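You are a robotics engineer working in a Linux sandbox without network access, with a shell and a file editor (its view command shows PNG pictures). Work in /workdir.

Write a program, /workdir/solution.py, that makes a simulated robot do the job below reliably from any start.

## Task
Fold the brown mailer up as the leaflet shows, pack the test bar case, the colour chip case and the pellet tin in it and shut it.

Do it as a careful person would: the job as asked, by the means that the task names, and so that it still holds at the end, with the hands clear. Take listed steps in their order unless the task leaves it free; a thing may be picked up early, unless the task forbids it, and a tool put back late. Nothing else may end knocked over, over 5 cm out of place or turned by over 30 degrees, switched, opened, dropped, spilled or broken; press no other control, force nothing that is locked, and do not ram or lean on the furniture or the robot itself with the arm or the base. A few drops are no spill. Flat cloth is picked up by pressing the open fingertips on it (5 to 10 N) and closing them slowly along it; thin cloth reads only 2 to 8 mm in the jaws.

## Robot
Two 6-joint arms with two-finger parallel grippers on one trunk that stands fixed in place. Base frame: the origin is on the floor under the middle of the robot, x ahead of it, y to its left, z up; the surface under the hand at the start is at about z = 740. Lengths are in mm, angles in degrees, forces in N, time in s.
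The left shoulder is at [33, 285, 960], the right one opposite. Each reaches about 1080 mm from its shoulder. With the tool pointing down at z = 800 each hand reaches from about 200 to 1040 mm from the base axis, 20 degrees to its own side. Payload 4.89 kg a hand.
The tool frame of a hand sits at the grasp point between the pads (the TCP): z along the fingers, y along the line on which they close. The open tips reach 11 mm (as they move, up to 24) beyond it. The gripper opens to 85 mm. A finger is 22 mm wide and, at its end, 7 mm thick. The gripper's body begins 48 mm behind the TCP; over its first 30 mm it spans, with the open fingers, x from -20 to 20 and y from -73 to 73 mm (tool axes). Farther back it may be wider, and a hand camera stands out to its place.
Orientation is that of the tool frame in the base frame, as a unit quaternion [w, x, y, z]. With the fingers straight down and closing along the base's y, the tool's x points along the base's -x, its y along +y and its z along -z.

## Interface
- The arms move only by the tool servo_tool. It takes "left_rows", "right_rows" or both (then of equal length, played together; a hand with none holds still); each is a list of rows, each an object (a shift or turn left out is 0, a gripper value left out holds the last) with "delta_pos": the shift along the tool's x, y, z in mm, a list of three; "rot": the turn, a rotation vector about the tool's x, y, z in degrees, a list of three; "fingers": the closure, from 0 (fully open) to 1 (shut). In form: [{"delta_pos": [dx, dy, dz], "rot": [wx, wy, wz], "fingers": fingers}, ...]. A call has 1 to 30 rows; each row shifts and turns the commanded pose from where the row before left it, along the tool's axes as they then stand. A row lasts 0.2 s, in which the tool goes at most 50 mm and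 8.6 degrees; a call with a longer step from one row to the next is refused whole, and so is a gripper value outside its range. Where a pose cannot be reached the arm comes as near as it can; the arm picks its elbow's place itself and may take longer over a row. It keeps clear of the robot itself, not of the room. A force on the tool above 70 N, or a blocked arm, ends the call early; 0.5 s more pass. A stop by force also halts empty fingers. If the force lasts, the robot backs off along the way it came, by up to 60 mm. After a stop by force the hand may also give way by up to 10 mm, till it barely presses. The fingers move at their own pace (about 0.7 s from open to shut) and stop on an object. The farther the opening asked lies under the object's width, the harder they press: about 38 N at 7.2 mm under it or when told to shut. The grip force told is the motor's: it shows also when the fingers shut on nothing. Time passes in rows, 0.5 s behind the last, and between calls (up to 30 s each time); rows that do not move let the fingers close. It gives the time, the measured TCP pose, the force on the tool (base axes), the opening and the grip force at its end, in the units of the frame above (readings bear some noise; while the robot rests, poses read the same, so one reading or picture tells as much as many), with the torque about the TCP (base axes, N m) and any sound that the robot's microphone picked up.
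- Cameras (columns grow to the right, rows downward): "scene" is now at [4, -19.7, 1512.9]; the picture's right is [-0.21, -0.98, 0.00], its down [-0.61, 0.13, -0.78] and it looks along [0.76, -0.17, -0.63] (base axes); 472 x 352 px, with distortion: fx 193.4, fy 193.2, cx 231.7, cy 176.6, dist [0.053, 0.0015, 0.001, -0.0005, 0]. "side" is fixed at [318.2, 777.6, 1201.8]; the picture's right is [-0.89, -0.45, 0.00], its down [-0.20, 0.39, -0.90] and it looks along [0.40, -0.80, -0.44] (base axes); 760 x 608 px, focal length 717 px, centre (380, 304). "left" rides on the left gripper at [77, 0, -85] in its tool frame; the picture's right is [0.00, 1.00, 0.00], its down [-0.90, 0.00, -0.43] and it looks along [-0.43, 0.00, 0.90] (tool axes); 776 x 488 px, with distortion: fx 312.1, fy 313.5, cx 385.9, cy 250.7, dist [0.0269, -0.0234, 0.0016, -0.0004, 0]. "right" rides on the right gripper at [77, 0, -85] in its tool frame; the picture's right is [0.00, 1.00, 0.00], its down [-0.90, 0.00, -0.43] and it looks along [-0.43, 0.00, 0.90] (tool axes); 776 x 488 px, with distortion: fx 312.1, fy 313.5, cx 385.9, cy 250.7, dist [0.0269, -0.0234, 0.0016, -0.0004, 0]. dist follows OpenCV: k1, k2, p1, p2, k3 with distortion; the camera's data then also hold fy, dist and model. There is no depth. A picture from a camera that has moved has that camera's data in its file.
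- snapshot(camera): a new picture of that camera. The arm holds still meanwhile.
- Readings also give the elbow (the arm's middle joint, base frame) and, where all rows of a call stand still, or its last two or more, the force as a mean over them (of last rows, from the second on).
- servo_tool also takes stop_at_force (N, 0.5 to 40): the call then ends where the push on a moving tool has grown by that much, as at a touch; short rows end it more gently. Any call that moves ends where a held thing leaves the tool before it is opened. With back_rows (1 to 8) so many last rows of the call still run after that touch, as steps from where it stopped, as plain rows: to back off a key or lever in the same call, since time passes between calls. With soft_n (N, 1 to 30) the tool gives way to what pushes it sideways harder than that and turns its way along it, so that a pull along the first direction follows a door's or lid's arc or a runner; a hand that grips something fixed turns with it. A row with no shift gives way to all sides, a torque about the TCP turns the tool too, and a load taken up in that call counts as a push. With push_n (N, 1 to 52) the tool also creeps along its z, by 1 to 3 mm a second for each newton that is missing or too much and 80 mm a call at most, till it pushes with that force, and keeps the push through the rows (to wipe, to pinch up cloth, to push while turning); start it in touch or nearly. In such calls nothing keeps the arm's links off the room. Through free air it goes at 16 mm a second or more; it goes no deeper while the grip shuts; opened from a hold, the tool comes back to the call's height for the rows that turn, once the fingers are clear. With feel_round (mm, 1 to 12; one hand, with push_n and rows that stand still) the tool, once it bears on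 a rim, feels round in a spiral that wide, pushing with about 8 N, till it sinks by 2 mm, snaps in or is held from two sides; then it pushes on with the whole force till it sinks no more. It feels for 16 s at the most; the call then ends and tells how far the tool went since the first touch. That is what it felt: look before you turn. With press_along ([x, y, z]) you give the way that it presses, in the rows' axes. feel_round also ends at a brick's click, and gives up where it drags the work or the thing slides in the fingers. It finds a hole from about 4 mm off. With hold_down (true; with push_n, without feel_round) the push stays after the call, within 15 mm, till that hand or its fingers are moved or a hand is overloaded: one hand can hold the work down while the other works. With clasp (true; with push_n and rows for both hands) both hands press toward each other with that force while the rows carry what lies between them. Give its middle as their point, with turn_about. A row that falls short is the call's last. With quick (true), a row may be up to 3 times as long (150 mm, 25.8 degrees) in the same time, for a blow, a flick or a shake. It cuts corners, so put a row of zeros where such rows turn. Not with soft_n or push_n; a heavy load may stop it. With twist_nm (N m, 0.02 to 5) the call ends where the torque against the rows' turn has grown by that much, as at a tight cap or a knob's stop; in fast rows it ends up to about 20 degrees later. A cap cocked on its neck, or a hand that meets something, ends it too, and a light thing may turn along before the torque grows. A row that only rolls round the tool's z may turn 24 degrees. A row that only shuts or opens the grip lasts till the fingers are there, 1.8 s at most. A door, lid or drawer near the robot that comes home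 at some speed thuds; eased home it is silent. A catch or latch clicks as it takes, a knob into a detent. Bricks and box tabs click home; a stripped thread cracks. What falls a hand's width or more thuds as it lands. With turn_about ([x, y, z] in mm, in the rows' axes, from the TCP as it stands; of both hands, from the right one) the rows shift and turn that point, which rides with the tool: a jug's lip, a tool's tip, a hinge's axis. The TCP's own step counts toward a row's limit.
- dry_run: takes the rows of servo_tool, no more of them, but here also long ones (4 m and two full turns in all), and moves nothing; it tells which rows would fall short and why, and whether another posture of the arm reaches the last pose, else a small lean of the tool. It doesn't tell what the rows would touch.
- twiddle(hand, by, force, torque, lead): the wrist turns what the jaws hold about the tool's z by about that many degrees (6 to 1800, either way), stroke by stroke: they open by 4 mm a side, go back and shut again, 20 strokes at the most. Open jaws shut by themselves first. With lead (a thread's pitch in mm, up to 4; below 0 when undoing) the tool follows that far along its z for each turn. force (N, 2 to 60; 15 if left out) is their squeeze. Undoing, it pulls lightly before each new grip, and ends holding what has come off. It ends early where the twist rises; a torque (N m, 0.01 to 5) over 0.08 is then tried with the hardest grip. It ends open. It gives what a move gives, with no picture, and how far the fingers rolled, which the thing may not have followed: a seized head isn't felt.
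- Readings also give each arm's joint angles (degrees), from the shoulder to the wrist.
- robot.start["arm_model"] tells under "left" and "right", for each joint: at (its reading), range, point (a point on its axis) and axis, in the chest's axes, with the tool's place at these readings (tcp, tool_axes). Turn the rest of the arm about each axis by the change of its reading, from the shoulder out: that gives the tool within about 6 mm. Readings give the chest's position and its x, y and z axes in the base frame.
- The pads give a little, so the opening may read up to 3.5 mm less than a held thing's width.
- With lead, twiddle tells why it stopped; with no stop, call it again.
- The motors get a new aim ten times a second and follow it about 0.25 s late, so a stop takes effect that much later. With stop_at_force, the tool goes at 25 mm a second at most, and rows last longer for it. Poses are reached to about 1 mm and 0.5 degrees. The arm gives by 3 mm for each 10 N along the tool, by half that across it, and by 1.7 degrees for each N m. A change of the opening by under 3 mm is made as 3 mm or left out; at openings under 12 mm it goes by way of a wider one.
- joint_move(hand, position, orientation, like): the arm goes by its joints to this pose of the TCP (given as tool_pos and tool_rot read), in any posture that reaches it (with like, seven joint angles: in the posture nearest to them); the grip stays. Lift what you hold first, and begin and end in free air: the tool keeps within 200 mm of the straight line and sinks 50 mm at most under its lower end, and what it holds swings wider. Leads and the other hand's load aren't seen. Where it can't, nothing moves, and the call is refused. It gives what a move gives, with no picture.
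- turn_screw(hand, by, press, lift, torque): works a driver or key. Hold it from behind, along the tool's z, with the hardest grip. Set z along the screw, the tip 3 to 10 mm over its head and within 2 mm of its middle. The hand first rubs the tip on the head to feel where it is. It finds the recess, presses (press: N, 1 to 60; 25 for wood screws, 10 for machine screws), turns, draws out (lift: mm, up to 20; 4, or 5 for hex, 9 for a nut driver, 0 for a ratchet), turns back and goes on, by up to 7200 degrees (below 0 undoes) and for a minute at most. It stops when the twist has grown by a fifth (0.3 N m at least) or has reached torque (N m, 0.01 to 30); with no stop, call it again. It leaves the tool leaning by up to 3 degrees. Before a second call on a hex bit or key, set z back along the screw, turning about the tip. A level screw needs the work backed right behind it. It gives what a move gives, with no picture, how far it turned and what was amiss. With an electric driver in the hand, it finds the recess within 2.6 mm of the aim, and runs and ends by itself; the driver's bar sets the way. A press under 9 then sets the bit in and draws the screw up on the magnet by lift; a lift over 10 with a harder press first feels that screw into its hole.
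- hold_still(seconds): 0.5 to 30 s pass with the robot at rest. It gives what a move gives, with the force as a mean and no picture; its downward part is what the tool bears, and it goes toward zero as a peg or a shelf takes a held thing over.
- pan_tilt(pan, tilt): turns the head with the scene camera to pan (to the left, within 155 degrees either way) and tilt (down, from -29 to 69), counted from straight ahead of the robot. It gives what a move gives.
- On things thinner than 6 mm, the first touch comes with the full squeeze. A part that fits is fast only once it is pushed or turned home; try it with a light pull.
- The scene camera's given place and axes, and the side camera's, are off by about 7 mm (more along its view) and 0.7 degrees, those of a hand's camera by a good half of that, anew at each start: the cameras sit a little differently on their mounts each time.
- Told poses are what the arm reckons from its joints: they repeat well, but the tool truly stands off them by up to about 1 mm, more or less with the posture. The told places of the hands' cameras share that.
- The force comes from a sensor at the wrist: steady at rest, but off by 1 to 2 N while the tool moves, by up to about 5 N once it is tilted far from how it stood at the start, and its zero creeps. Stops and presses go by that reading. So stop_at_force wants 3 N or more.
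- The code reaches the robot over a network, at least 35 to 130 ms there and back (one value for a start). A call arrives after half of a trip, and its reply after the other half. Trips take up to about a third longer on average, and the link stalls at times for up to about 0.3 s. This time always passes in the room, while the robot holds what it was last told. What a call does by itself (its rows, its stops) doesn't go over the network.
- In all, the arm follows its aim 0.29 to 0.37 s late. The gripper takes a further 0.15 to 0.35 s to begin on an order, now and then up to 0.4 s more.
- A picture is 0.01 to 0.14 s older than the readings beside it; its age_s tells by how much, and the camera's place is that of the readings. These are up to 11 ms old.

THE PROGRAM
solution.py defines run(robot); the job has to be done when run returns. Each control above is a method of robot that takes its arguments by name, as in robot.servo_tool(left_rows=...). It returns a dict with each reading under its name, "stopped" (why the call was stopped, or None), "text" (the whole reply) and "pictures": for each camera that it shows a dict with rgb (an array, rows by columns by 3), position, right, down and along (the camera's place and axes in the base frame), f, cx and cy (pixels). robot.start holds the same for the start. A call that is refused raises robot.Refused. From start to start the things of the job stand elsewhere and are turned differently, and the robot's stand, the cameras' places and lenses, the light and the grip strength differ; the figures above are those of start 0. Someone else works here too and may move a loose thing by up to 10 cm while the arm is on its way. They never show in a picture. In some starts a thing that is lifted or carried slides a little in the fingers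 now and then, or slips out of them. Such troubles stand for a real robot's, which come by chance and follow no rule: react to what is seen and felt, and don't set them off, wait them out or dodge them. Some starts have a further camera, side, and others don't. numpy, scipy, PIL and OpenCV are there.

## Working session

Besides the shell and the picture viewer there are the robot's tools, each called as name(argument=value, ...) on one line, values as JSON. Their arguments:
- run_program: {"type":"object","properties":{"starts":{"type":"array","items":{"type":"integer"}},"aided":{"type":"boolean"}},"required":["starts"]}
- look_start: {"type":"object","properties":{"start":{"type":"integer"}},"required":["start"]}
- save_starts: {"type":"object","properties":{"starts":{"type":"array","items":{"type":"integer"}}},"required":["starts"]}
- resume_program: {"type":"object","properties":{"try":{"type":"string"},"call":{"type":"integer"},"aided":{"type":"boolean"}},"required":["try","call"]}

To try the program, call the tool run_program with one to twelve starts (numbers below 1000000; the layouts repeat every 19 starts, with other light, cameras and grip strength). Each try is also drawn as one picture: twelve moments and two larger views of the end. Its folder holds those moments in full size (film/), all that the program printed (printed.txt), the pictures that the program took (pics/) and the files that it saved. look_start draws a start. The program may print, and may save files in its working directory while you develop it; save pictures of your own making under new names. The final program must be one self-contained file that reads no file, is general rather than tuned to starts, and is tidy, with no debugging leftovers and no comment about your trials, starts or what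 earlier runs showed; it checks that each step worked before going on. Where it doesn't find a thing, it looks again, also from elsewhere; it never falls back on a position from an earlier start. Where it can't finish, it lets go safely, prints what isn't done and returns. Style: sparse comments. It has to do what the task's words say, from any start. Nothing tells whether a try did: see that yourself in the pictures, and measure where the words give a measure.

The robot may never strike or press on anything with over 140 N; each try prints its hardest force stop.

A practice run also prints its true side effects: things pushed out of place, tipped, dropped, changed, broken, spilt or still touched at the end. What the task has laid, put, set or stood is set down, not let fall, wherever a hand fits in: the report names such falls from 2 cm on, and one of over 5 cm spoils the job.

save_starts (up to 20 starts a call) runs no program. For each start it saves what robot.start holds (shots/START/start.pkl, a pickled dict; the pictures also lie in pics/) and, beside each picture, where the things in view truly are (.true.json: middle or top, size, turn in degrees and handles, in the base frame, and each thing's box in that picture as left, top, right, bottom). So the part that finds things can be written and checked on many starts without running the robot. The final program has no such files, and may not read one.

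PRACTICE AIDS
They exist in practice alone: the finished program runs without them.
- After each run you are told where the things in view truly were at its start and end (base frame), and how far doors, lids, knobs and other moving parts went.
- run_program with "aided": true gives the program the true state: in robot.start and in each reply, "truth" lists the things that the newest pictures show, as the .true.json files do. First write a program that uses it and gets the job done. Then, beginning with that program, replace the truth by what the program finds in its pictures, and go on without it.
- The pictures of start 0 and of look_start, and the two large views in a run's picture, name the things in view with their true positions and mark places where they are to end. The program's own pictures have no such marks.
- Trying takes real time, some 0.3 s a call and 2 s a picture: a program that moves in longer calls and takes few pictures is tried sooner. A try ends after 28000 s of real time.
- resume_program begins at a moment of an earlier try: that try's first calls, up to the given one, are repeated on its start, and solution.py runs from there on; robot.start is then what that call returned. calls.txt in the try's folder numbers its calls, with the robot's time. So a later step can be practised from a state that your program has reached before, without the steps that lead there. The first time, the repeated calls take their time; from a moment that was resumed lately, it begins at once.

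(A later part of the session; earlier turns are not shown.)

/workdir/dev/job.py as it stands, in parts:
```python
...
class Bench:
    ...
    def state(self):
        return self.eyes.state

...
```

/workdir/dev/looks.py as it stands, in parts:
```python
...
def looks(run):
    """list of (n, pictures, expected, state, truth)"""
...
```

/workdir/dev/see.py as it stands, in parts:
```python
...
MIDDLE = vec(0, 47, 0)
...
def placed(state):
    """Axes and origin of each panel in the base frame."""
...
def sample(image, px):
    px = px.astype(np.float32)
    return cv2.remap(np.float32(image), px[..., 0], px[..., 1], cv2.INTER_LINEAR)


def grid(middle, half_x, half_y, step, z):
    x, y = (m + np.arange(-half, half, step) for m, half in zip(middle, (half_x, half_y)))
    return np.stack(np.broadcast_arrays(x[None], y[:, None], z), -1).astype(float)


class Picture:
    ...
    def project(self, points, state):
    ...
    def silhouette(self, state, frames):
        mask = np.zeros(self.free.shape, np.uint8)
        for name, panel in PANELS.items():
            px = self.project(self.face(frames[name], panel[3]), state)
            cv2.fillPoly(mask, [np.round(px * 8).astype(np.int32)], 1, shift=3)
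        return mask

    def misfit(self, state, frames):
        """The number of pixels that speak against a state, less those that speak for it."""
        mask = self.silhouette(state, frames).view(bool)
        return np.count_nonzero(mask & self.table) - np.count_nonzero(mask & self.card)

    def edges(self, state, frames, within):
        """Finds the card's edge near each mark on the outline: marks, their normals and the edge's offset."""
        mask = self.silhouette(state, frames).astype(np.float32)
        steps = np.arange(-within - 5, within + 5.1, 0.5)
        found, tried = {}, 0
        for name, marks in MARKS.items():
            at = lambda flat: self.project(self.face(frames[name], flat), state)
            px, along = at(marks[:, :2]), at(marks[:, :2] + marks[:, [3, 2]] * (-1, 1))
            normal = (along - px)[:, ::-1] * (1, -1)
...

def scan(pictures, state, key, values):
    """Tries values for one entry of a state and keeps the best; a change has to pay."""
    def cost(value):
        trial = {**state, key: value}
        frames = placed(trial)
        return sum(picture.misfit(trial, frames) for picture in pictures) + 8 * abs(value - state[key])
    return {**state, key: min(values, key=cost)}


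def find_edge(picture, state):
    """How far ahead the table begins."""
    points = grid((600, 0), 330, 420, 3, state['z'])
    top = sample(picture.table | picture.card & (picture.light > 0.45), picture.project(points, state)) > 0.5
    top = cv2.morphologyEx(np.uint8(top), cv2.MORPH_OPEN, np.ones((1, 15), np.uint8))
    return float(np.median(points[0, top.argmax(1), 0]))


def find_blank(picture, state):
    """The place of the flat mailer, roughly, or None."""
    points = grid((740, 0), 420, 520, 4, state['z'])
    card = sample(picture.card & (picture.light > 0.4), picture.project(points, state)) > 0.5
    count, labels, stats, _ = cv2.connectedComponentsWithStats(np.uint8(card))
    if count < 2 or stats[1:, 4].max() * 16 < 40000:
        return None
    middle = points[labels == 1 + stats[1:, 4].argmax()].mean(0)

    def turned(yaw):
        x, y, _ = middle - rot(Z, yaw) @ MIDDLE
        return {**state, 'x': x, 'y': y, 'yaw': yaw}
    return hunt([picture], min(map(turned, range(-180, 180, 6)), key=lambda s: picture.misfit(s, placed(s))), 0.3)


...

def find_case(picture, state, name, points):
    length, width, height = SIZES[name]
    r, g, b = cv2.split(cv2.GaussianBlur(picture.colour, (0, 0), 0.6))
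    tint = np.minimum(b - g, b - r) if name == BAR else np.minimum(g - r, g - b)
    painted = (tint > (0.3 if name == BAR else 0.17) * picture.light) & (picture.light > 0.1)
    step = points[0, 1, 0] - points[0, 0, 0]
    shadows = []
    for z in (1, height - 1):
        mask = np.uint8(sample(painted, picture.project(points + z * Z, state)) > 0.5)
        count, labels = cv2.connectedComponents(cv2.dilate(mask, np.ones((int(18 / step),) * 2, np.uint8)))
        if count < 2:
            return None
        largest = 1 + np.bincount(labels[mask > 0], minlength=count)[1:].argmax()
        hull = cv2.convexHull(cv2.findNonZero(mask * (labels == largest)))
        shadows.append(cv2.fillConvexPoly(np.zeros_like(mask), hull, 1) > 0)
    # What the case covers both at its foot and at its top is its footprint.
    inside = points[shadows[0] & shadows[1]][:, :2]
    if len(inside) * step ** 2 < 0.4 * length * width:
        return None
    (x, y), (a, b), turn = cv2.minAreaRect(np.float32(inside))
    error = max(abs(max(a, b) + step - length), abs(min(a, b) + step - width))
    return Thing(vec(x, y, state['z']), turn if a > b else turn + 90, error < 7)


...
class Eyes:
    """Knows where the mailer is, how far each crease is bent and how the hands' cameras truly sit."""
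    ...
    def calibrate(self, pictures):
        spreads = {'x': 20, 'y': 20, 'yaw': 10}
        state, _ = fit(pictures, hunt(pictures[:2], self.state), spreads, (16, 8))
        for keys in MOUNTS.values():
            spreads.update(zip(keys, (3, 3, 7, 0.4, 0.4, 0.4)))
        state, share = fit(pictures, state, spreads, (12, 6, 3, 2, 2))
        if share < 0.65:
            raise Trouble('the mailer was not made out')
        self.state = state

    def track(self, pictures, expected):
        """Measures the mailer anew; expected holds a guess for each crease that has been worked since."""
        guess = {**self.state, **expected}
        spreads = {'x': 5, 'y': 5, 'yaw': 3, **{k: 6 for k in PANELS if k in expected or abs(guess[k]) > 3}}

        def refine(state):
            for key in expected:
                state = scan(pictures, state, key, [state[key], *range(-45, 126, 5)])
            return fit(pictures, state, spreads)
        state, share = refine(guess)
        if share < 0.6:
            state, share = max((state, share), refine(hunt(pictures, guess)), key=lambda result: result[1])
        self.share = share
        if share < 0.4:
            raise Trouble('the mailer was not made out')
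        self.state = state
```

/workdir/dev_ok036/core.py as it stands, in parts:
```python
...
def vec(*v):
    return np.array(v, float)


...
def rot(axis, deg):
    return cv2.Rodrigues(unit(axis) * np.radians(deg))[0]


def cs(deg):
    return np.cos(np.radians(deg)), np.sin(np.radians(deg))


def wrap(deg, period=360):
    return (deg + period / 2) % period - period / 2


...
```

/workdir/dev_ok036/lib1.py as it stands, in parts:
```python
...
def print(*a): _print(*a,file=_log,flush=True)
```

```bash
cd /workdir && cat dev/x1.py; grep -n -B12 "STOP 0.57" runs/038_start8/log.txt | cut -c1-200; ./LC 038_start8 264 333 170
```

```text
_ls=Handling.lay_straight
def exp(s,x,attempt):
    global DEPTH,STEP,OPT
    if attempt or globals().get('DID'): return _ls(s,x,attempt)
    globals()['DID']=1
    _ls(s,x,attempt)
    _route=Handling.route
    for DEPTH,STEP,OPT in ((-2,16,{}),(-2,8,{}),(0,8,{}),(-6,8,{}),(-2,5,dict(stop_at_force=25))):
        for turn in (50,-50):
            y0=s.state['yaw']; m=s.middle()
            Handling.route=lambda s,x:[(m,y0+t) for t in span(0,turn,4)]
            try: s.slide(x); r='ok'
            except Trouble as t:
                r='STOP'; s.state['yaw']=y0+turn/2; s.withdraw(); s.look()
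            print('EXP',DEPTH,STEP,OPT,turn,r,round(wrap(s.state['yaw']-y0)/turn,2))
    Handling.route=_route; DEPTH,STEP,OPT=-2,8,{}
    return _ls(s,x,attempt)
Handling.lay_straight=exp
141-EXP 0 8 {} 50 ok 0.61
142-   c 147 servo t=264 l:[-157.8  -89.7  185. ] F=[-0.1 -0.1 -0.1] o=0.0 r:[202.1 100.5 183.2] F=[-0.7 -1.   0.5] o=0.0 
143-   c 148 servo t=266 l:[-157.3  -89.9   38.6] F=[ 0.1 -0.   0.3] o=0.0 r:[202.   99.9  37.4] F=[-1.3 -0.4  0.2] o=0.0 
144-   c 149 servo t=268 l:[-157.6  -89.7   26. ] F=[-0.6 -3.2  5.7] o=0.0 r:[202.5 100.2  26.5] F=[-0.7 -0.4  6.3] o=0.0 
145-   c 150 servo t=274 l:[-207.4   77.3   24.6] F=[-0.1 -0.5 -0.4] o=0.0 r:[173.2 -70.8  26.6] F=[2.2 0.6 5.5] o=0.0 
146-   c 151 servo t=275 l:[-207.3   77.    38.5] F=[-0.5 -0.3 -0.9] o=0.0 r:[173.1 -71.5  38. ] F=[-0.6 -0.8 -0.4] o=0.0 
147-   c 152 servo t=277 l:[-207.6   77.1  244.6] F=[ 0.3 -0.2 -0.4] o=0.0 r:[173.1 -70.5 244.3] F=[-0.7 -0.8  0.3] o=0.0 
148-   c 153 servo t=279 l:[-176.8   52.7  288.6] F=[ 0.4 -0.2  0.2] o=85.3 r:[177.3  51.9 287.5] F=[-1.3 -1.7  0. ] o=84.8 
149-   c 156 servo t=282 l:[-269.5  -50.7  232.1] F=[-0.3  0.5 -0.3] o=40.5 
150-   c 157 servo t=284 r:[269.9 -50.3 232.9] F=[-1.2 -0.2  0.5] o=40.5 
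151-   c 158 servo t=286 l:[-177.1   51.4  288.5] F=[ 0.2 -0.6  0.4] o=85.3 r:[175.7  51.  287.6] F=[-0.9 -2.2 -1.4] o=84.8 
152-  look #160 q=0.99 at=[668.9  42.5 -90. ] err=[-0.1 -0.5 -1. ] 
153:EXP 0 8 {} -50 STOP 0.57
 c 265 t=503 l:[-37.7 -4.5 109. ] F=[-0.3 0.4 0. ] o=0.0 back=-0 lid=0
 c 266 t=506 l:[-38.5 -3.7 39.6] F=[0.2 0.2 0.1] o=0.0 back=-0 lid=0
 c 267 t=509 l:[-38.6 -3.2 26.8] F=[-0.1 0.1 1.6] o=0.0 touch back=-0 lid=0
 c 268 t=511 l:[-38.5 -3. 25.8] F=[-3.8 -9.2 44.9] o=0.0 back=0 lid=0
 c 269 t=514 r:[176.7 51.6 288.7] F=[-0.4 -1.9 -0.8] o=85.3 back=0 lid=0
 look #270 q=0.91 at=[635.6 1. -90.4] err=[ 0.6 -1. -0.4] 
 c 271 t=518 r:[145.9 189.9 163.9] F=[-0.1 -1.2 -0.8] o=85.3 back=0 lid=0
 c 272 t=519 r:[ 91.5 186.3 20.4] F=[-1. 0.1 0.3] o=85.3 lid=0 back=0
 c 273 t=522 r:[ 91.5 185.9 15.6] F=[-0.6 -0.5 1.9] o=85.3 touch lid=0 back=0
 c 274 t=523 r:[ 90.5 184.6 15.5] F=[0.2 1. 2.4] o=85.3 lid=0 back=0
 c 275 t=525 r:[ 90.6 178.6 15.7] F=[-0.2 2.2 3. ] o=85.3 lid=0 back=0
 c 276 t=526 r:[ 90.5 177.2 15.7] F=[-1.2 6.8 2.1] o=85.3 lid=-0 back=0
 c 277 t=528 r:[ 91.5 176.4 15.6] F=[ 0.2 10.6 0.1] o=85.6 lid=-0 back=0
 c 278 t=534 r:[ 91.9 119.1 137.2] F=[1.7 4.9 2.7] o=85.6 back=40 lid=15
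 c 279 t=536 r:[ 91.9 119.1 137.2] F=[1.8 4.9 2.7] o=85.6 back=40 lid=15
 c 280 t=538 r:[ 90.5 174.3 95. ] F=[-0.8 -0.3 -0.9] o=85.3 back=14 lid=-0
 c 281 t=540 r:[181.3 175.4 165. ] F=[-0.2 0.6 0.2] o=85.3 back=14 lid=-0
 c 282 t=544 r:[177.1 54.2 288.3] F=[-1.1 -1.9 -1.1] o=84.8 back=14 lid=-0
 look #283 q=0.85 at=[636. 0.9 -90.8] err=[-0. -1.1 -0.8] back=12/14 lid=2/-0
lift the lid off the table: not yet done
 c 284 t=546 r:[269.8 -50.1 232.8] F=[ 0.1 -0.3 0.2] o=39.7 back=14 lid=-0
 c 285 t=549 l:[-38.1 -5. 119.3] F=[-0. 0.3 -0.5] o=0.0 back=14 lid=-0
 c 286 t=551 l:[-270. -50.4 232.5] F=[-0.1 1.1 -0.4] o=40.0 
 c 287 t=554 l:[-176.6 51.4 288. ] F=[-0.2 -0.3 -0.1] o=85.3 r:[176.3 51.2 287.9] F=[-1.1 -1.5 -1.2] o=85.3 
 look #289 q=0.73 at=[636.3 0.5 -90.8] err=[-1.7 -1.5 -0.8] back=-0 lid=0 LFE=-27/-32 RFE=-28/-32
 c 290 t=559 l:[-38.1 -5.2 108.5] F=[-0. 0.4 0.1] o=0.0 back=14 lid=-0
 c 291 t=563 l:[-39.2 -3.9 39.2] F=[-0.2 0.6 0.5] o=0.0 back=14 lid=-0
 c 292 t=565 l:[-38.5 -3.8 27. ] F=[0.1 0.6 1. ] o=0.0 touch back=14 lid=-0
 c 293 t=568 l:[-38.7 -3.7 25.8] F=[-3.8 -9.3 44.5] o=0.0 back=14 lid=-0
 c 294 t=570 r:[177.1 51.5 288.5] F=[-1.2 -1.2 -1.6] o=85.3 back=14 lid=-0
 look #295 q=0.59 at=[636. 0.8 -90.7] err=[ 0. -0.2 -0.7] back=-0/14
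 c 296 t=574 r:[146.4 191.6 165.4] F=[-0.4 -0.5 -0.1] o=85.3 back=14 lid=-0
 c 297 t=576 r:[ 92. 188. 22.3] F=[-0.4 -0. 0.6] o=85.3 lid=-1 back=8
 c 298 t=578 r:[ 92.1 188.1 15.8] F=[-0.1 -0.8 1.3] o=85.3 touch lid=-2 back=5
 c 299 t=580 r:[ 90.5 184.7 15.7] F=[-0.3 0.7 0.8] o=85.3 lid=-2 back=5
 c 300 t=582 r:[ 90.7 177.7 15.4] F=[-0.5 1.7 2.3] o=85.3 lid=-2 back=5
 c 301 t=584 r:[ 90.8 176.1 16.3] F=[-0.3 4.9 0.5] o=85.3 lid=-2 back=5
 c 302 t=585 r:[ 91. 175.8 16.6] F=[-0.7 7.1 0.8] o=85.6 lid=-2 back=5
 c 303 t=586 r:[ 91.5 175.1 16.8] F=[ 1.1 10. 1. ] o=85.6 lid=-2 back=6
 c 304 t=593 r:[ 90.8 115. 132.5] F=[-0.6 0.4 -1.3] o=85.3 back=47 lid=9
 c 305 t=594 r:[ 90.9 115. 132.5] F=[-0.5 0.5 -1.4] o=85.3 back=47 lid=9
 c 306 t=597 r:[ 91.1 173. 94. ] F=[ 0. -0.7 -0.1] o=85.3 back=18 lid=0
 c 307 t=599 r:[181. 172.9 164.3] F=[-0.8 -0.6 0.8] o=85.3 back=18 lid=0
 c 308 t=602 r:[176.7 50.6 287.1] F=[-1.8 -0.6 -0.6] o=85.3 back=18 lid=0
 look #309 q=0.85 at=[636.8 -0.1 -91.1] err=[ 0.8 -1.1 -0.1] back=17/18 lid=2/0
STEP raise the back wall call 309 t=602
 c 310 t=605 l:[-39.2 -5.4 119.4] F=[-0.3 0.5 -0.6] o=0.0 back=18 l.back ear=0 lid=0 r.back ear=0
 c 311 t=608 l:[-270.1 -49.5 232.8] F=[-0.1 0.4 -0.9] o=40.0 r.back ear=0 l.back ear=0
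 c 312 t=612 l:[-183.8 0.5 94.4] F=[-0.3 -0.2 0.5] o=85.3 l.back ear=0 back=18 lid=0
 c 313 t=616 l:[-182.9 0.8 24.3] F=[-0.2 -0. 0.6] o=85.3 l.back ear=0 back=18 lid=0 r.back ear=0
 c 314 t=618 l:[-183. 0.7 16.9] F=[0.1 0.1 1.7] o=85.3 touch l.back ear=0 back=18 lid=0 r.back ear=0
 c 315 t=621 l:[-183. 1. 16.] F=[ 2.4 -11. 49.2] o=85.6 l.back ear=0 back=18 lid=-0 r.back ear=0
 c 316 t=622 r:[177.4 51.9 287.9] F=[-1.5 -1.5 -0.7] o=85.3 l.back ear=0 back=18 lid=-0 r.back ear=0
 look #317 q=0.84 at=[635.5 0.3 -90.8] err=[ 0.5 -0.7 -0.8] 
 c 318 t=624 r:[269.3 -50.1 232.8] F=[-0.6 0.4 0. ] o=40.0 l.back ear=0 back=18 lid=-0
 !! STOP 319 stopped in row 12 (r.hand): the force on the tool passed its limit at 70 N (the readings are from after th
 c 319 t=627 r:[182.3 242.7 45.7] F=[-0.7 -2.6 1.5] o=85.6 touch l.back ear=0 r.back ear=0 back=18
raise the back wall: stopped in row 12 (r.hand): the force on the tool passed its limit at 70 N (the readings are from after the stop); the commanded pose is now the meas
 c 320 t=630 r:[238.1 242.7 88.2] F=[-1.8 -2.4 -1.2] o=85.3 l.back ear=0 back=18 r.back ear=0
 c 321 t=633 r:[238.5 242.2 256.7] F=[-1.5 -2.8 -1.9] o=85.3 l.back ear=0 back=18 lid=-0
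 c 322 t=635 r:[270.4 -50.9 232.1] F=[-0.7 -0.1 0. ] o=40.5 l.back ear=0 back=18 lid=-0
 c 323 t=638 l:[-183.5 3.7 122.7] F=[ 0.1 -0.1 -0.3] o=85.3 l.back ear=0 back=18
 c 324 t=642 l:[-269.2 -50.1 232.9] F=[-0.3 0.4 -0.9] o=40.5 l.back ear=0 r.back ear=0
 c 325 t=644 l:[-176.4 52.2 288.1] F=[-0.3 -0.2 0. ] o=85.3 r:[176.6 52.6 287.8] F=[-1.5 -1.9 -1.2] o=84.8 l.back ear=0 r.back ear=0
 look #327 q=0.64 at=[637.1 0.1 -90.8] err=[-1.9 -0.9 -0.8] front=95/89 back=-1 lid=2 LBE=0/0 RBE=0/0
 c 328 t=650 l:[-183.1 -0.8 94.6] F=[-0.4 -0.4 0.6] o=85.3 l.back ear=0 back=18 lid=0
 c 329 t=654 l:[-182. -1. 24.7] F=[-0.6 -0.5 0.5] o=85.3 l.back ear=0 back=18 lid=0
 c 330 t=656 l:[-182.3 -0.5 17. ] F=[-0.7 0.4 1.4] o=85.3 touch l.back ear=0 back=18 lid=0 r.back ear=0
 c 331 t=658 l:[-182.1 -0.2 16. ] F=[ 2.2 -9.3 50.6] o=86.1 l.back ear=0 back=18 lid=0 r.back ear=0
 c 332 t=661 r:[176.2 51.1 288.2] F=[-1.1 -1.3 -1.4] o=84.8 l.back ear=0 back=18 lid=0 r.back ear=0
 look #333 q=0.59 at=[635.3 0.8 -90.6] err=[-0.7 -0.2 -0.6] back=-1/18
```

```bash
cd /workdir && ls runs/037_start15 runs/038_start2; grep -rhi "hardest" runs/03[78]_*/*.txt | head; grep -h "70 N" runs/03[78]_*/calls.txt | cut -c1-300 | head -12
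```

```text
runs/037_start15:
calls.txt
film
film.png
log.txt
looks.pkl
pics
printed.txt
saved.pkl
solution.py

runs/038_start2:
calls.txt
film
film.png
log.txt
looks.pkl
pics
printed.txt
saved.pkl
solution.py
```

```bash
cd /workdir && ./LC 038_start15 50 70 200; ./LC 038_start2 145 160 200; cat dev/looks.py dev/v.py
```

```text
 c 51 t=90 l:[-175.3 52.2 287.4] F=[ 0.3 -0.1 -1. ] o=85.1 r:[177.4 51.4 288.6] F=[0. 0. 0.9] o=85.1 
 look #53 q=0.99 at=[830.6 -71.8 50.2] err=[1.6 1.2 0.2] 
 c 54 t=93 l:[-177. -35.4 183.6] F=[ 0.5 0.3 -0.4] o=0.0 r:[133. 164.7 183.6] F=[ 0.5 0.2 -0.1] o=0.0 
 c 55 t=94 l:[-177.3 -35.7 38. ] F=[0. 0.2 0.1] o=0.0 r:[133.4 164.2 38.2] F=[ 0.1 -0. 0.3] o=0.0 
 c 56 t=96 l:[-177.2 -35.5 26.9] F=[-0.6 -2.5 11.5] o=0.0 r:[133.9 165.5 27.1] F=[ 0.2 -2.8 8.8] o=0.0 
 c 57 t=103 l:[-261. -7.1 26.9] F=[ 0.3 -5.3 13.1] o=0.0 r:[110.9 10.7 27. ] F=[ 1.8 4.5 10.8] o=0.0 
 c 58 t=109 l:[-200.1 167.6 24.7] F=[-3.7 -3.9 9.4] o=0.0 r:[ 52.6 -101.1 27. ] F=[ 4.6 2.9 12.1] o=0.0 
 c 59 t=110 l:[-198.9 168.9 37.9] F=[ 0.1 0.1 -0.5] o=0.0 r:[ 51.1 -103.4 36.7] F=[ 0.2 0.4 -0.3] o=0.0 
 c 60 t=112 l:[-198.8 168.4 243.5] F=[-0. -0.1 -1. ] o=0.0 r:[ 50.8 -103.6 242.7] F=[-0. -0.1 -0.4] o=0.0 
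 c 61 t=114 l:[-176.5 51.6 287.9] F=[ 1.2 0.1 -1. ] o=85.1 r:[177.3 51.1 286.9] F=[-0.1 -0.7 1.3] o=85.1 
lay the mailer straight: the mailer was not made out
 c 64 t=118 l:[-270. -50.4 233.2] F=[0.6 0.2 0.6] o=40.3 
 c 65 t=119 r:[270.7 -49.3 233.2] F=[0.1 0.7 0.8] o=39.9 
 c 66 t=122 l:[-176.4 52.2 287.7] F=[ 0.2 0.4 -1.3] o=85.1 r:[176. 51.3 288. ] F=[-0.1 -0.1 1. ] o=85.1 
lay the mailer straight: the mailer was not made out
 c 69 t=125 l:[-270.1 -49.8 232.7] F=[ 0.3 0.2 -0.2] o=40.3 
 c 70 t=127 r:[270.2 -49.2 233.3] F=[-0.2 0.7 0. ] o=40.3 
 c 145 t=272 l:[-208.8 58.9 244.5] F=[0.1 0.3 0.1] o=0.0 r:[181. -56. 243.9] F=[0.1 0.2 0. ] o=0.0 
 c 146 t=274 l:[-176.9 51.6 288.7] F=[-0.8 0.2 2.1] o=85.1 r:[176.8 51.9 287.8] F=[ 2.5 -0.7 0.4] o=85.1 
 look #148 q=0.97 at=[511.6 12.7 -91.1] err=[-0.4 -0.3 -0.1] 
EXP 0 8 {} -50 ok 0.69
 c 149 t=278 l:[-116.4 186. 184.4] F=[-0.2 0.1 0. ] o=0.0 r:[202.4 -0.2 184.6] F=[0.4 0.5 0.5] o=0.0 
 c 150 t=280 l:[-115.8 186.1 38.1] F=[0.1 0. 0.1] o=0.0 r:[202. -0.8 38.5] F=[1.1 0.2 0.6] o=0.0 
 c 151 t=282 l:[-115.8 186.4 26.5] F=[-1. -4.6 18.9] o=0.0 r:[202. -0.8 26.4] F=[ 1.4 -3.8 20.9] o=0.0 
 !! STOP 152 stopped in row 4 (r.hand): the force on the tool passed its limit at 70 N (the readings are from after the
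 c 152 t=283 l:[-119.2 185.8 27.3] F=[-1.3 -1.6 3.6] o=0.0 r:[203. 4.9 27. ] F=[1.3 0.2 2.6] o=0.0 touch
 c 153 t=286 l:[-128.5 185.2 95.6] F=[0.2 0.4 0.1] o=0.0 
 c 154 t=288 l:[-128.7 185. 273.7] F=[ 0.8 0.7 -0.3] o=0.0 
 c 155 t=291 l:[-269.6 -50.8 232.6] F=[ 0.6 0.3 -0.7] o=39.9 
 c 156 t=293 r:[213.1 4.8 95. ] F=[ 0.6 0.3 -0.3] o=0.0 
 c 157 t=296 r:[213.3 4.3 274.8] F=[0.2 0.2 0.3] o=0.0 
 c 158 t=298 r:[270.3 -50.3 233.5] F=[-0.1 0.5 0.7] o=39.9 
 c 159 t=300 l:[-177.5 52.6 288.1] F=[-1.3 1. 2. ] o=85.1 r:[176.2 51.5 288. ] F=[ 3. -1.2 0.4] o=85.1 
lay the mailer straight: the mailer was not made out
exec(open('/workdir/dev/v.py').read())
TN={'front wall':'front','back wall':'back','lid':'lid','tuck flap':'tuck'}
for h in HANDS: TN.update({f'{h} front ear':f'{h} front ear',f'{h} back ear':f'{h} back ear',f'{h} outer wall':f'{h} wall',f'{h} wall top':f'{h} top',f'{h} inner wall':f'{h} inner',f'{h} lid wing':f'{h} wing'})
def looks(run):
    """list of (n, pictures, expected, state, truth)"""
    L=pickle.load(open(f'/workdir/runs/{run}/looks.pkl','rb'))
    calls=[l for l in open(f'/workdir/runs/{run}/calls.txt') if l.strip()[:1].isdigit()]
    snaps=[i+1 for i,l in enumerate(calls) if 'snapshot' in l]
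    fs=[f for f in sorted(glob.glob(f'/workdir/runs/{run}/pics/*.png')) if not f.split('/')[-1].startswith('000_')]
    F=dict(zip(snaps[-len(fs):],fs)); out=[]; prev=None
    for n,cams,e,st,th,wh in L:
        P=[pic(F[n-len(cams)+1+i]) for i in range(len(cams))]
        for p in P: p.balance(wh[p.camera])
        tr={TN[k]:t['now'] for k,t in th.items() if k in TN}
        if 'brown mailer' in th: m=th['brown mailer']; tr.update(x=m['centre'][0],y=m['centre'][1],yaw=m['yaw'])
        out.append(dict(n=n,P=P,e=e,st=st,tr=tr,prev=prev or st)); prev=st
    return out
def show_edges(p,st,scale=2,within=2):
    im=overlay(p,st,scale); fr=placed(st); found,tried=p.edges(st,fr,within)
    for name,rows in found.items():
        px=p.project(p.face(fr[name],rows[:,:2]),st); d=rows[:,4]-(px*rows[:,2:4]).sum(1)
        for q,n,dd in zip(px,rows[:,2:4],d): cv2.circle(im,tuple(np.int32((q+n*dd+.5)*scale)),2,(0,255,0) if abs(dd)<1.2 else (255,0,0),-1)
    m=p.silhouette(st,fr); ys,xs=np.nonzero(m); cx,cy=int((xs.min()+xs.max())/2*scale),int((ys.min()+ys.max())/2*scale)
    im=np.pad(im,((400,400),(400,400),(0,0))); return im[cy+400-260:cy+400+260,cx+400-320:cx+400+320]
def tile(ims,n=2,f='/workdir/tmp/t.png'):
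    ims=ims+[ims[0]*0]*(-len(ims)%n); Image.fromarray(np.vstack([np.hstack(ims[i:i+n]) for i in range(0,len(ims),n)])).save(f)
import sys,glob,pickle,time,json; sys.path.insert(0,'/workdir/dev')
import util
from PIL import Image
exec(open('/workdir/dev/core.py').read()+open('/workdir/dev/see.py').read())
np.set_printoptions(precision=2,suppress=True,linewidth=200)
def pic(path):
    path=path.rsplit('.png',1)[0]; return Picture(path.split('_')[-1],util.load(path))
def blank_state(x,y,yaw): return {**{k:0.0 for k in PANELS},**{k:0.0 for h in HANDS for k in MOUNTS[h]},'x':x,'y':y,'z':740.,'yaw':yaw}
def ringwhite(p,st):
    m=p.silhouette(st,placed(st)); ring=(cv2.dilate(m,np.ones((61,61),np.uint8))>cv2.dilate(m,np.ones((21,21),np.uint8)))&p.free
    px=p.rgb[ring]; px=px[px.sum(1)>=np.percentile(px.sum(1),50)]
    return np.median(px,0)
def truepose(th):
    # least squares over all listed centres of a flat blank
    C={'':(0,0),'front wall':(0,-88),'back wall':(0,88.05),'lid':(0,174.3),'tuck flap':(0,257)}
    A=[];B=[]
    for n,t in th.items():
        n=n.replace('brown mailer','').strip(); s=1 if n.startswith('right') else -1
        q=C.get(n) or {'outer wall':(s*129.8,0),'wall top':(s*164.75,0),'inner wall':(s*199.1,0)}.get(n.split(' ',1)[-1])
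        if q is not None and 'centre' in t: A.append(complex(*q));B.append(complex(*t['centre'][:2]))
    A=np.array(A);B=np.array(B); r=((B-B.mean())*np.conj(A-A.mean())).sum(); r/=abs(r); c=B.mean()-r*A.mean()
    return c.real,c.imag,np.degrees(np.angle(r)),np.abs(c+r*A-B).max(),len(A)
def overlay(p,st,scale=1):
    im=p.rgb.astype(np.uint8).copy(); im=cv2.resize(im,None,fx=scale,fy=scale,interpolation=cv2.INTER_CUBIC); fr=placed(st)
    for n,pn in PANELS.items():
        px=(p.project(p.face(fr[n],pn[3]),st)+.5)*scale-.5; cv2.polylines(im,[np.round(px*8).astype(np.int32)],True,(255,0,255),1,cv2.LINE_AA,3)
    return im
```

View /workdir/runs/038_start15/film.png

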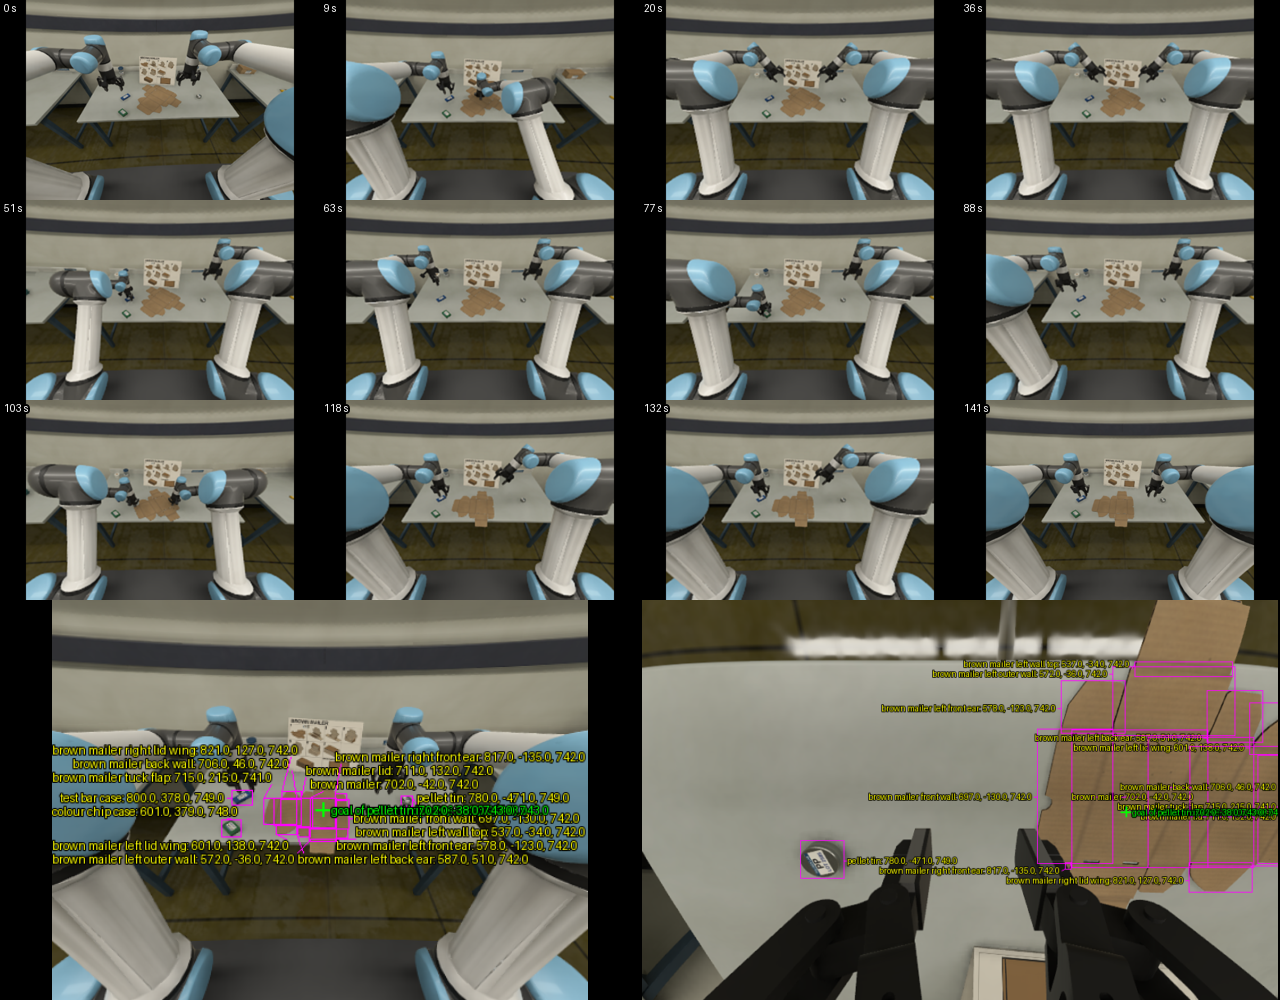

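```bash
cd /workdir && python3 - <<'EOF'
import re
s=open('dev/see.py').read()
a=s.index('def find_blank'); b=s.index('def find_case')
s=s[:a]+'''def middle_of(state):
    return vec(state['x'], state['y'], state['z']) + rot(Z, state['yaw']) @ MIDDLE


def laid(state, middle, yaw):
    """The state with the blank's middle at another place."""
    x, y, _ = middle - rot(Z, yaw) @ MIDDLE
    return {**state, 'x': x, 'y': y, 'yaw': yaw}


def hunt(pictures, state, turns=(0,)):
    """Searches for a mailer that is not where it was thought to be, setting out from each of the turns."""
    def rated(middle, yaw):
        trial = laid(state, middle, yaw)
        return misfit(pictures, trial), yaw, middle

    def descend(turn):
        best = rated(middle_of(state), state['yaw'] + turn)
        for size in (48, 24, 12, 5):
            for _ in range(6):
                cost, yaw, middle = best
                around = [rated(middle + d * shift, yaw + d * spin) for d in (-size, size) for shift, spin in ((X, 0), (Y, 0), (0, 0.25))]
                best = min(best, *around, key=lambda trial: trial[0])
                if best[0] == cost:
                    break
        return best
    _, yaw, middle = min(map(descend, turns), key=lambda trial: trial[0])
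    return laid(state, middle, wrap(yaw))


def find_blank(picture, state):
    """The place of the flat mailer, roughly, or None."""
    points = grid((740, 0), 420, 520, 4, state['z'])
    card = sample(picture.card & (picture.light > 0.4), picture.project(points, state)) > 0.5
    count, labels, stats, _ = cv2.connectedComponentsWithStats(np.uint8(card))
    if count < 2 or stats[1:, 4].max() * 16 < 40000:
        return None
    return hunt([picture], laid(state, points[labels == 1 + stats[1:, 4].argmax()].mean(0), 0), range(0, 360, 20))


'''+s[b:]
a=s.index('    def misfit(self'); b=s.index('    def edges(self')
s=s[:a]+s[b:]
a=s.index('def scan('); b=s.index('def find_edge')
s=s[:a]+'''def misfit(pictures, state):
    """The number of pixels that speak against a state, less those that speak for it."""
    frames = placed(state)
    masks = [(picture, picture.silhouette(state, frames).view(bool)) for picture in pictures]
    return sum(np.count_nonzero(mask & picture.table) - np.count_nonzero(mask & picture.card) for picture, mask in masks)


def scan(pictures, state, key):
    """Tries angles for one crease and keeps the best; a change has to pay."""
    cost = lambda angle: misfit(pictures, {**state, key: angle}) + 8 * abs(angle - state[key])
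    return {**state, key: min([state[key], *range(-45, 126, 5)], key=cost)}


'''+s[b:]
s=s.replace("state = scan(pictures, state, key, [state[key], *range(-45, 126, 5)])","state = scan(pictures, state, key)")
s=s.replace("refine(hunt(pictures, guess))","refine(hunt(pictures, guess, range(-50, 51, 25)))")
s=s.replace("hunt(pictures[:2], self.state)","hunt(pictures[:2], self.state, (-15, 0, 15))")
open('dev/see.py','w').write(s)
EOF
cat > tmp/h1.py <<'EOF'
exec(open('/workdir/dev/looks.py').read())
from multiprocessing import Pool
cv2.setNumThreads(1)
def one(a):
    run,i=a
    L=looks(run); l=L[i] if i<len(L) else None
    if l is None: return ''
    rng=np.random.default_rng(i); out=[]
    flat=abs(l['st']['front'])<5
    t=time.time()
    for k in range(3):
        d=rng.uniform(0,360); g=laid(l['st'],middle_of(l['st'])+100*vec(*cs(d),0),l['st']['yaw']+rng.uniform(-1,1)*(55 if flat else 25))
        E=Eyes(None); E.state=g
        try:
            E.track(l['P'],{}); e=vec(E.state['x']-l['st']['x'],E.state['y']-l['st']['y'],wrap(E.state['yaw']-l['st']['yaw']))
            out.append('ok' if abs(e).max()<2.5 else f'BAD{e.round()} q={E.share:.2f}')
        except Trouble: out.append(f'lost q={E.share:.2f}')
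    return f"{run} #{l['n']} P={len(l['P'])} {out} {(time.time()-t)/3:.1f}s"
if __name__=='__main__':
    jobs=[('037_start2',i) for i in range(0,44,1)]
    with Pool(8) as p:
        for r in p.map(one,jobs):
            if r: print(r)
EOF
nproc; time python3 tmp/h1.py
```

```text
2
Still running in the background as job /tmp/bash_jobs.1000/4f79a8c41301 (pid 5869).
```

```bash
cd /workdir && kill -- -$(cat /tmp/bash_jobs.1000/4f79a8c41301/pid); cat > tmp/h1.py <<'EOF'
exec(open('/workdir/dev/looks.py').read())
cv2.setNumThreads(1)
run=sys.argv[1]; L=looks(run)
for i,l in list(enumerate(L))[::int(sys.argv[2])]:
    rng=np.random.default_rng(i); out=[]
    flat=abs(l['st']['front'])<5
    t=time.time()
    for k in range(2):
        d=rng.uniform(0,360); g=laid(l['st'],middle_of(l['st'])+100*vec(*cs(d),0),l['st']['yaw']+rng.uniform(-1,1)*(55 if flat else 25))
        E=Eyes(None); E.state=g
        try:
            E.track(l['P'],{}); e=vec(E.state['x']-l['st']['x'],E.state['y']-l['st']['y'],wrap(E.state['yaw']-l['st']['yaw']))
            out.append('ok' if abs(e).max()<2.5 else f'BAD{e.round()} q={E.share:.2f}')
        except Trouble: out.append(f'lost q={E.share:.2f}')
    print(f"{run} #{l['n']} P={len(l['P'])} {out} {(time.time()-t)/2:.1f}s",flush=True)
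EOF
time OMP_NUM_THREADS=1 timeout 500 python3 tmp/h1.py 037_start2 2
```

```text
037_start2 #65 P=2 ['ok', 'ok'] 1.4s
037_start2 #81 P=2 ['ok', 'ok'] 1.6s
037_start2 #104 P=2 ['ok', 'ok'] 1.5s
037_start2 #116 P=2 ['ok', 'ok'] 1.4s
037_start2 #132 P=2 ['ok', 'ok'] 1.6s
037_start2 #147 P=1 ['ok', 'ok'] 0.8s
037_start2 #171 P=1 ['ok', 'ok'] 0.9s
037_start2 #196 P=1 ['ok', 'ok'] 0.8s
037_start2 #216 P=1 ['ok', 'ok'] 0.9s
037_start2 #233 P=1 ['ok', 'ok'] 1.0s
037_start2 #257 P=1 ['ok', 'ok'] 1.0s
037_start2 #280 P=1 ['ok', 'ok'] 0.9s
037_start2 #303 P=1 ['ok', 'ok'] 1.0s
037_start2 #323 P=2 ['ok', 'ok'] 1.6s
037_start2 #364 P=2 ['ok', 'ok'] 1.9s
037_start2 #408 P=2 ['ok', 'ok'] 1.9s
037_start2 #437 P=1 ['ok', 'ok'] 1.0s
037_start2 #453 P=1 ['ok', 'ok'] 1.0s
037_start2 #473 P=2 ['ok', 'ok'] 1.9s
real	0m50.322s
user	0m49.642s
sys	0m0.428s
```

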